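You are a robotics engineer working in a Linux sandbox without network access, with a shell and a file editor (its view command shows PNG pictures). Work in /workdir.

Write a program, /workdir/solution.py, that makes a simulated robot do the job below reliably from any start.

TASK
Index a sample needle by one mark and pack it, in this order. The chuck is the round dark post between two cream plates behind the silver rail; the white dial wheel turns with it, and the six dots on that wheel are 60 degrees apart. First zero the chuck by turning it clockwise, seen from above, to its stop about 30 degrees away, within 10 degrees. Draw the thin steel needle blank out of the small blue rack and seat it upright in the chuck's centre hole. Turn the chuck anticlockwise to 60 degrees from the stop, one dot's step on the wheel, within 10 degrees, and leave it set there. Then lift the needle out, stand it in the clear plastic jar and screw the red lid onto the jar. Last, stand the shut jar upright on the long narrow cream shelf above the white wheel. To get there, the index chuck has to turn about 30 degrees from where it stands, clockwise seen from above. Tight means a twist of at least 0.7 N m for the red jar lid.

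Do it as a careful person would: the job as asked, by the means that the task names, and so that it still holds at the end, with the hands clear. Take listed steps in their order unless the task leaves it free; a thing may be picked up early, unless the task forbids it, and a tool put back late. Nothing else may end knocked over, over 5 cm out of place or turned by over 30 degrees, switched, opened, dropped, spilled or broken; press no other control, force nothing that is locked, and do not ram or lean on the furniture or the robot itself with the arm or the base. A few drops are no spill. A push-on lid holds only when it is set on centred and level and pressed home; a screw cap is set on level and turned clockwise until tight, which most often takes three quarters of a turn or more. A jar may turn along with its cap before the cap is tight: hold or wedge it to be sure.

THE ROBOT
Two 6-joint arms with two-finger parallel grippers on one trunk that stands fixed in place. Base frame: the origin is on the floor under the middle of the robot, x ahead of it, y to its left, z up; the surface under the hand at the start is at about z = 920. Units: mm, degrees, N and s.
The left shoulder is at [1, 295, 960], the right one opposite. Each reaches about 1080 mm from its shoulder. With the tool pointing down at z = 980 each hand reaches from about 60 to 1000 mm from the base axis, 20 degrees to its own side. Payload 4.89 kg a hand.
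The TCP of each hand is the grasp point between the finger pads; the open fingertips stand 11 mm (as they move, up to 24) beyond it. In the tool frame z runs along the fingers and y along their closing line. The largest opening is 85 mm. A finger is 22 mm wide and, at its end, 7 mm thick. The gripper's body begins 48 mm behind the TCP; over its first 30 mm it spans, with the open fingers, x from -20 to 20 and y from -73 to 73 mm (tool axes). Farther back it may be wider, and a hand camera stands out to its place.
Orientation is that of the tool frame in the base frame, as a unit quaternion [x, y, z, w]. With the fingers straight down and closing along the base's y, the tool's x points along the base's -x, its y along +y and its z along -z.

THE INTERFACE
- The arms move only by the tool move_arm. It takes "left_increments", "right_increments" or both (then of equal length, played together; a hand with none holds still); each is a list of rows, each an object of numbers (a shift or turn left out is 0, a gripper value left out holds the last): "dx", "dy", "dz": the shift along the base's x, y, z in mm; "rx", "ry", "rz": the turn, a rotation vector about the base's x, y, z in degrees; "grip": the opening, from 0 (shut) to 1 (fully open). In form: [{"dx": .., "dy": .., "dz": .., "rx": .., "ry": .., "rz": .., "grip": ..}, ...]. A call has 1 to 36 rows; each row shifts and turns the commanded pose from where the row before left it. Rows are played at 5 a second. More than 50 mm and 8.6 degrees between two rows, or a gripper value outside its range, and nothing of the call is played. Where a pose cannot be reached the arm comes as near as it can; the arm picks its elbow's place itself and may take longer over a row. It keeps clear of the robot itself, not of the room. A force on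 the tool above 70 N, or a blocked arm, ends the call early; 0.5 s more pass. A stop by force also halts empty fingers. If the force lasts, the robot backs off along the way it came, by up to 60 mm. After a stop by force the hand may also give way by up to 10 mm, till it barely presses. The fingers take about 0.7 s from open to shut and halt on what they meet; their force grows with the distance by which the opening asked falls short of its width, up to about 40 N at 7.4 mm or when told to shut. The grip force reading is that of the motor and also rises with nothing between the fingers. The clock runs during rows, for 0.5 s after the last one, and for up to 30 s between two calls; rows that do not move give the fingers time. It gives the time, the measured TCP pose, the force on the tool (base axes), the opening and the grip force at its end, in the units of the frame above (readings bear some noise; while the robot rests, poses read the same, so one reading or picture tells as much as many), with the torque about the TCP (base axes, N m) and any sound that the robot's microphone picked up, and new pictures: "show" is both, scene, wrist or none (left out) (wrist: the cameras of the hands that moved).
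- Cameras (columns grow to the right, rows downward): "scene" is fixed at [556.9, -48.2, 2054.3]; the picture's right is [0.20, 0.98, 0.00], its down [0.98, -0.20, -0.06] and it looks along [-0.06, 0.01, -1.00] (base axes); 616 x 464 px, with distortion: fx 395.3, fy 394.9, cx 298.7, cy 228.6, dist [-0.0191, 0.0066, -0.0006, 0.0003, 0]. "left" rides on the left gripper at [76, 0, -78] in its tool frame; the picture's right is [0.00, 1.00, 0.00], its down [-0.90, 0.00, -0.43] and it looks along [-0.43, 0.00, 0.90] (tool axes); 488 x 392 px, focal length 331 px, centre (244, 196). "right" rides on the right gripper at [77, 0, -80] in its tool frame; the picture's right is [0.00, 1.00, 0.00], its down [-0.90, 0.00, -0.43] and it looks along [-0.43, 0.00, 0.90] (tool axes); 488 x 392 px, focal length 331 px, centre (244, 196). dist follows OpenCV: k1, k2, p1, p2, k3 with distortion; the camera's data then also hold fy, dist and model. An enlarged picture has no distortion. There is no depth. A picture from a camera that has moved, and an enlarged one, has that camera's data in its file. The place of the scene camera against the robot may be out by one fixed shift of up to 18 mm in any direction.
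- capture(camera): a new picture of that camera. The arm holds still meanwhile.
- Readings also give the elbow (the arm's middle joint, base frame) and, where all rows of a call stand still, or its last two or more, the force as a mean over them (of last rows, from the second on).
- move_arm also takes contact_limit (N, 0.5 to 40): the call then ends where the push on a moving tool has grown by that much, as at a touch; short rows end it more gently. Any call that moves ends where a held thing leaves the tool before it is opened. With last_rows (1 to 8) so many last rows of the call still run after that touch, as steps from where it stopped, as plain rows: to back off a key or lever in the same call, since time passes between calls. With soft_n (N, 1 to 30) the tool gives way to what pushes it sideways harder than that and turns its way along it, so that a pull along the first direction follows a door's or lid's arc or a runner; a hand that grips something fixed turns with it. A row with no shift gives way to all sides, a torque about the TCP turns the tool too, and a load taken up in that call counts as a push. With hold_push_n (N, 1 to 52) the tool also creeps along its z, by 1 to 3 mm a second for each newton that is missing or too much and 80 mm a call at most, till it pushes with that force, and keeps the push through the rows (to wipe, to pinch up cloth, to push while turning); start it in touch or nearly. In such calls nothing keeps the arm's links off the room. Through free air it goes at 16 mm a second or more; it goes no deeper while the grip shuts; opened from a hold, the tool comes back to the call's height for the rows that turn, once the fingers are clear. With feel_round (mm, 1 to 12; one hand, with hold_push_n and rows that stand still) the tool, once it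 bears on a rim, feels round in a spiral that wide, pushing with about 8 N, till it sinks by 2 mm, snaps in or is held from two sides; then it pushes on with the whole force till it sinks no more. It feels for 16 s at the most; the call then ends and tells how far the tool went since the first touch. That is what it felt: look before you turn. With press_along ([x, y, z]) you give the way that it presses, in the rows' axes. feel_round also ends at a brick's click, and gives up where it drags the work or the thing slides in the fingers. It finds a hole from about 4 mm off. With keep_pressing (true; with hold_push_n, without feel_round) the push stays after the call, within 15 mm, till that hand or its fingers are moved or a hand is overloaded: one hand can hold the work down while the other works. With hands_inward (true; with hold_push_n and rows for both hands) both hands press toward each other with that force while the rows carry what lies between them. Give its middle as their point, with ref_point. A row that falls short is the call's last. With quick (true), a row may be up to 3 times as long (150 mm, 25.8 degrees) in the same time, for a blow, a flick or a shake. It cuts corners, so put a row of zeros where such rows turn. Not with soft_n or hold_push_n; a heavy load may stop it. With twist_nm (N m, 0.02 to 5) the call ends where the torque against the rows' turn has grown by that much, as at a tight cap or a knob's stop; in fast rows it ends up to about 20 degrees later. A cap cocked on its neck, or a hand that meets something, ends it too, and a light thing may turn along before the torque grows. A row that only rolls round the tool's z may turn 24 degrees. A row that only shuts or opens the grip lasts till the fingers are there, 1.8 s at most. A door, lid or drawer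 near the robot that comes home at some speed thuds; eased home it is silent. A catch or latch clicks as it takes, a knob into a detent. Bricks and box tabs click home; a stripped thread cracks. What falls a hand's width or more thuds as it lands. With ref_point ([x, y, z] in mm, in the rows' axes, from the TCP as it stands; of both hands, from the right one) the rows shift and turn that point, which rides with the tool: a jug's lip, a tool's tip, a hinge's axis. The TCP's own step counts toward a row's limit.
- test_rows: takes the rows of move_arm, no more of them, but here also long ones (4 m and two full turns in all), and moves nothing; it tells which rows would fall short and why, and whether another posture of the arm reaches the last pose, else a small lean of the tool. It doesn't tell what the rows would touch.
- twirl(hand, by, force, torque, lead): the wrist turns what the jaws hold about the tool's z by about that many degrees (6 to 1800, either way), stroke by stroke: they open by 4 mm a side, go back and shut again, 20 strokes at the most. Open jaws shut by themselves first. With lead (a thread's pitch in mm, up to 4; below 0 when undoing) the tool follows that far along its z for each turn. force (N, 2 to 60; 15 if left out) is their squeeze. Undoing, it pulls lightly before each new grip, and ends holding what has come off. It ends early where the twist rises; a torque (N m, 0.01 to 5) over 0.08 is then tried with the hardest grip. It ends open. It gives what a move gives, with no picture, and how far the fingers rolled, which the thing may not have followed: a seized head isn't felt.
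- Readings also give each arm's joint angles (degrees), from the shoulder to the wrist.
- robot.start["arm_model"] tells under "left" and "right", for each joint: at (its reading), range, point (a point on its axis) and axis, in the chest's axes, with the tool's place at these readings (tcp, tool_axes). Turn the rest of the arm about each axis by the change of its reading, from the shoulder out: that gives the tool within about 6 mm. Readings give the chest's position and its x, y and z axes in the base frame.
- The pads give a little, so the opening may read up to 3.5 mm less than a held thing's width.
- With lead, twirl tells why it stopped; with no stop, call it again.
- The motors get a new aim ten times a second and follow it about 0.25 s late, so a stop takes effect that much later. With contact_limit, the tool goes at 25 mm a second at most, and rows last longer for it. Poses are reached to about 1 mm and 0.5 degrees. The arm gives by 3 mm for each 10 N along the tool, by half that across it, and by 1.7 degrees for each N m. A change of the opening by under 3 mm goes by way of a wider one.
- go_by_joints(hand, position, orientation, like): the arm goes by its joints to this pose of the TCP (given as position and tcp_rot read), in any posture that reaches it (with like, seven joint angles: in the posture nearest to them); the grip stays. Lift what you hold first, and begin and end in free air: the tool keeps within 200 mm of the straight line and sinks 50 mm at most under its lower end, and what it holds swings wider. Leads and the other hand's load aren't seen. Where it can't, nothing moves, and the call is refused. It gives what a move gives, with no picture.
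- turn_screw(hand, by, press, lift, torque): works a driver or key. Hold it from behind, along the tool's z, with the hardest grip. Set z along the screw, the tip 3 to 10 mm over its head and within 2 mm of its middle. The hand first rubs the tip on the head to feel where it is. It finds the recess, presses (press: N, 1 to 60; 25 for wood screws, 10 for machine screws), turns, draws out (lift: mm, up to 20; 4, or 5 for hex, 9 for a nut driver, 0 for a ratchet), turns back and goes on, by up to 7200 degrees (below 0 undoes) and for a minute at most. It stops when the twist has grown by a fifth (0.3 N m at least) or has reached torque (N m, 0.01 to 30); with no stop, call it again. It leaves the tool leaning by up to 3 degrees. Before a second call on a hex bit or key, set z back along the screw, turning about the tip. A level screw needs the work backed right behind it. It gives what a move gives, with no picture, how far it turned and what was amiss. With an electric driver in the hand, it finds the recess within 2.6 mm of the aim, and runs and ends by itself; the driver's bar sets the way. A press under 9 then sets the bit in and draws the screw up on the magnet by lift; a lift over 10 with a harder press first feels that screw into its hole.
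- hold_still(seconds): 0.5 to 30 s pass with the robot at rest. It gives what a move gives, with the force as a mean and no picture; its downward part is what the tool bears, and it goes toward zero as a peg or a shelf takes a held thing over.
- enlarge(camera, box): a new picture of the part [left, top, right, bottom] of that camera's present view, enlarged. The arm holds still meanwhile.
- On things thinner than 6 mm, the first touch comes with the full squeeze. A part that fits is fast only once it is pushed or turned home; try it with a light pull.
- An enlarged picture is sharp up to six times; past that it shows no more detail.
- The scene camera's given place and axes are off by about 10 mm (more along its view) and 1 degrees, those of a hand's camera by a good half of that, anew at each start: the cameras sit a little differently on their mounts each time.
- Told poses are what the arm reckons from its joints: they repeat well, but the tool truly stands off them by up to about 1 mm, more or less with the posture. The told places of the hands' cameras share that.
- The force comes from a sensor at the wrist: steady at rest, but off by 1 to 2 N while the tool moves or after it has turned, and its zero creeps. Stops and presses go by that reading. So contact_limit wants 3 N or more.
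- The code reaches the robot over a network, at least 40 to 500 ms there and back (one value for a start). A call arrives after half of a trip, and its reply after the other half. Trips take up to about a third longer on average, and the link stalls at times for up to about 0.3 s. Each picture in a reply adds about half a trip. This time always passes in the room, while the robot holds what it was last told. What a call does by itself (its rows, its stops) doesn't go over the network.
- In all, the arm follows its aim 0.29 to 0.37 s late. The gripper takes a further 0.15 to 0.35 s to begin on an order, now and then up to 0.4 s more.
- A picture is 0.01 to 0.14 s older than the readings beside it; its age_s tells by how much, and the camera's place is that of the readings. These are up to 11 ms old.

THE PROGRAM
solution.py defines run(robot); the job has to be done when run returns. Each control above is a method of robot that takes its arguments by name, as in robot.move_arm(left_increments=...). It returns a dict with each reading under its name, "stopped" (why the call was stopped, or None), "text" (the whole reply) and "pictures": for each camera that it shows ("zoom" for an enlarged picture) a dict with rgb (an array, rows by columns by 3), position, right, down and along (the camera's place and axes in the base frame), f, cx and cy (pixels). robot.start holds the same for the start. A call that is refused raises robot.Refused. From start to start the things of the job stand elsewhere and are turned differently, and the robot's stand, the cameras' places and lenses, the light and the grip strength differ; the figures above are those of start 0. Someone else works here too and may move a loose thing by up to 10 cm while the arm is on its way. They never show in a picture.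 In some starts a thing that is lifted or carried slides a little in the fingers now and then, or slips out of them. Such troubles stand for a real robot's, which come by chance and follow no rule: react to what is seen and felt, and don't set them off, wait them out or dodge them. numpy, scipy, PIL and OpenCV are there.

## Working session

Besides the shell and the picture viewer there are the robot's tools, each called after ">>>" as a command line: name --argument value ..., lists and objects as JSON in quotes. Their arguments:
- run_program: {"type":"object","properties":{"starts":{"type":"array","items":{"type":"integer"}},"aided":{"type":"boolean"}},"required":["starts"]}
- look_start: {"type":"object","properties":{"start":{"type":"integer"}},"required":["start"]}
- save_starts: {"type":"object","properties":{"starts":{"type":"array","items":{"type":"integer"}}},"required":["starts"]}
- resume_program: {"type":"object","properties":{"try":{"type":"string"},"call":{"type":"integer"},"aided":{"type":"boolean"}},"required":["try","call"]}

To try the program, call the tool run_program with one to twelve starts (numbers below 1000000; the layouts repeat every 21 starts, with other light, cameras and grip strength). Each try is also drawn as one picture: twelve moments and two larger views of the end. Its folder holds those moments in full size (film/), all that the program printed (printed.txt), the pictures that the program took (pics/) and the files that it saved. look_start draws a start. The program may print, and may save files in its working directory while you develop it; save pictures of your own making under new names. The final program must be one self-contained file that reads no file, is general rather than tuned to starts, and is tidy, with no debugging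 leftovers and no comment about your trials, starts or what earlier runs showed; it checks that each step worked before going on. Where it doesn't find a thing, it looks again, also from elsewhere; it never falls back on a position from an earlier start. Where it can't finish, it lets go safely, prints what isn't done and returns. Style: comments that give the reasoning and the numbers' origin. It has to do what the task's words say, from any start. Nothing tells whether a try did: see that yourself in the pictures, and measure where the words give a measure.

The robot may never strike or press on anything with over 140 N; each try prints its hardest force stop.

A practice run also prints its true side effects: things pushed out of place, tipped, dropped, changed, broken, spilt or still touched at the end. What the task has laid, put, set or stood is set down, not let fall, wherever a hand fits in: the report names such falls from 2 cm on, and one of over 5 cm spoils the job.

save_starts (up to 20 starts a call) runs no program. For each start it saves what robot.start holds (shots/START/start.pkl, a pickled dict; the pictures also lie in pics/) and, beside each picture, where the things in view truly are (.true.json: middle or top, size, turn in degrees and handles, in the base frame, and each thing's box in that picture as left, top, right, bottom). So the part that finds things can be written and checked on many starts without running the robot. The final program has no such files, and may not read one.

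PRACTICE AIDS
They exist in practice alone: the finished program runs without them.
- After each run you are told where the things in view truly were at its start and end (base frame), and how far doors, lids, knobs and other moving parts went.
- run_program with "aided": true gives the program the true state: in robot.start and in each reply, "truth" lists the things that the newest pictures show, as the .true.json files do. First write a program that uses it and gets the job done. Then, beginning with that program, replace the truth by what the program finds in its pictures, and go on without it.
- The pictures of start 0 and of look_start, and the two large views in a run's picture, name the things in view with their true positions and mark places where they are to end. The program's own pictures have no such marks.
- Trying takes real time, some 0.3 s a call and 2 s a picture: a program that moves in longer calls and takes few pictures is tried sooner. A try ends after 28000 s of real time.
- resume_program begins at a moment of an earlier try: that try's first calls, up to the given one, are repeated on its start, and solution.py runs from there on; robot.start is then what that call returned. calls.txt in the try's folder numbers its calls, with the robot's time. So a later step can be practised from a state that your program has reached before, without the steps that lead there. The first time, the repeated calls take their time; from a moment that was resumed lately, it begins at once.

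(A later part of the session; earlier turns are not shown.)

View /workdir/dev/m.png

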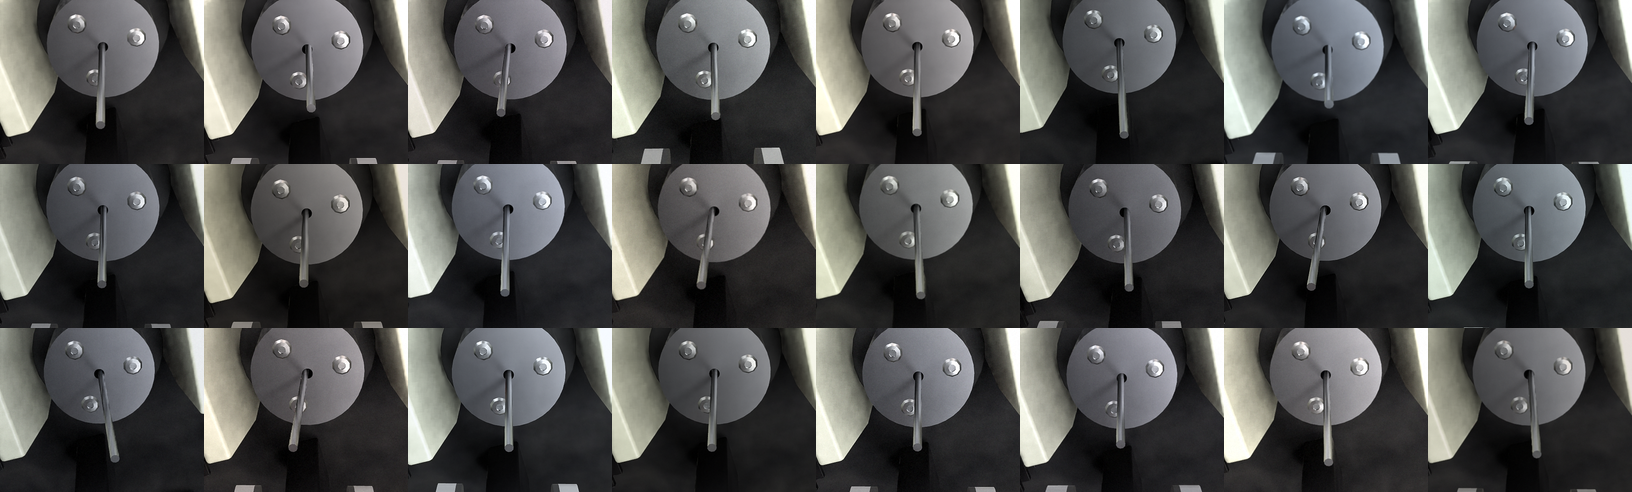

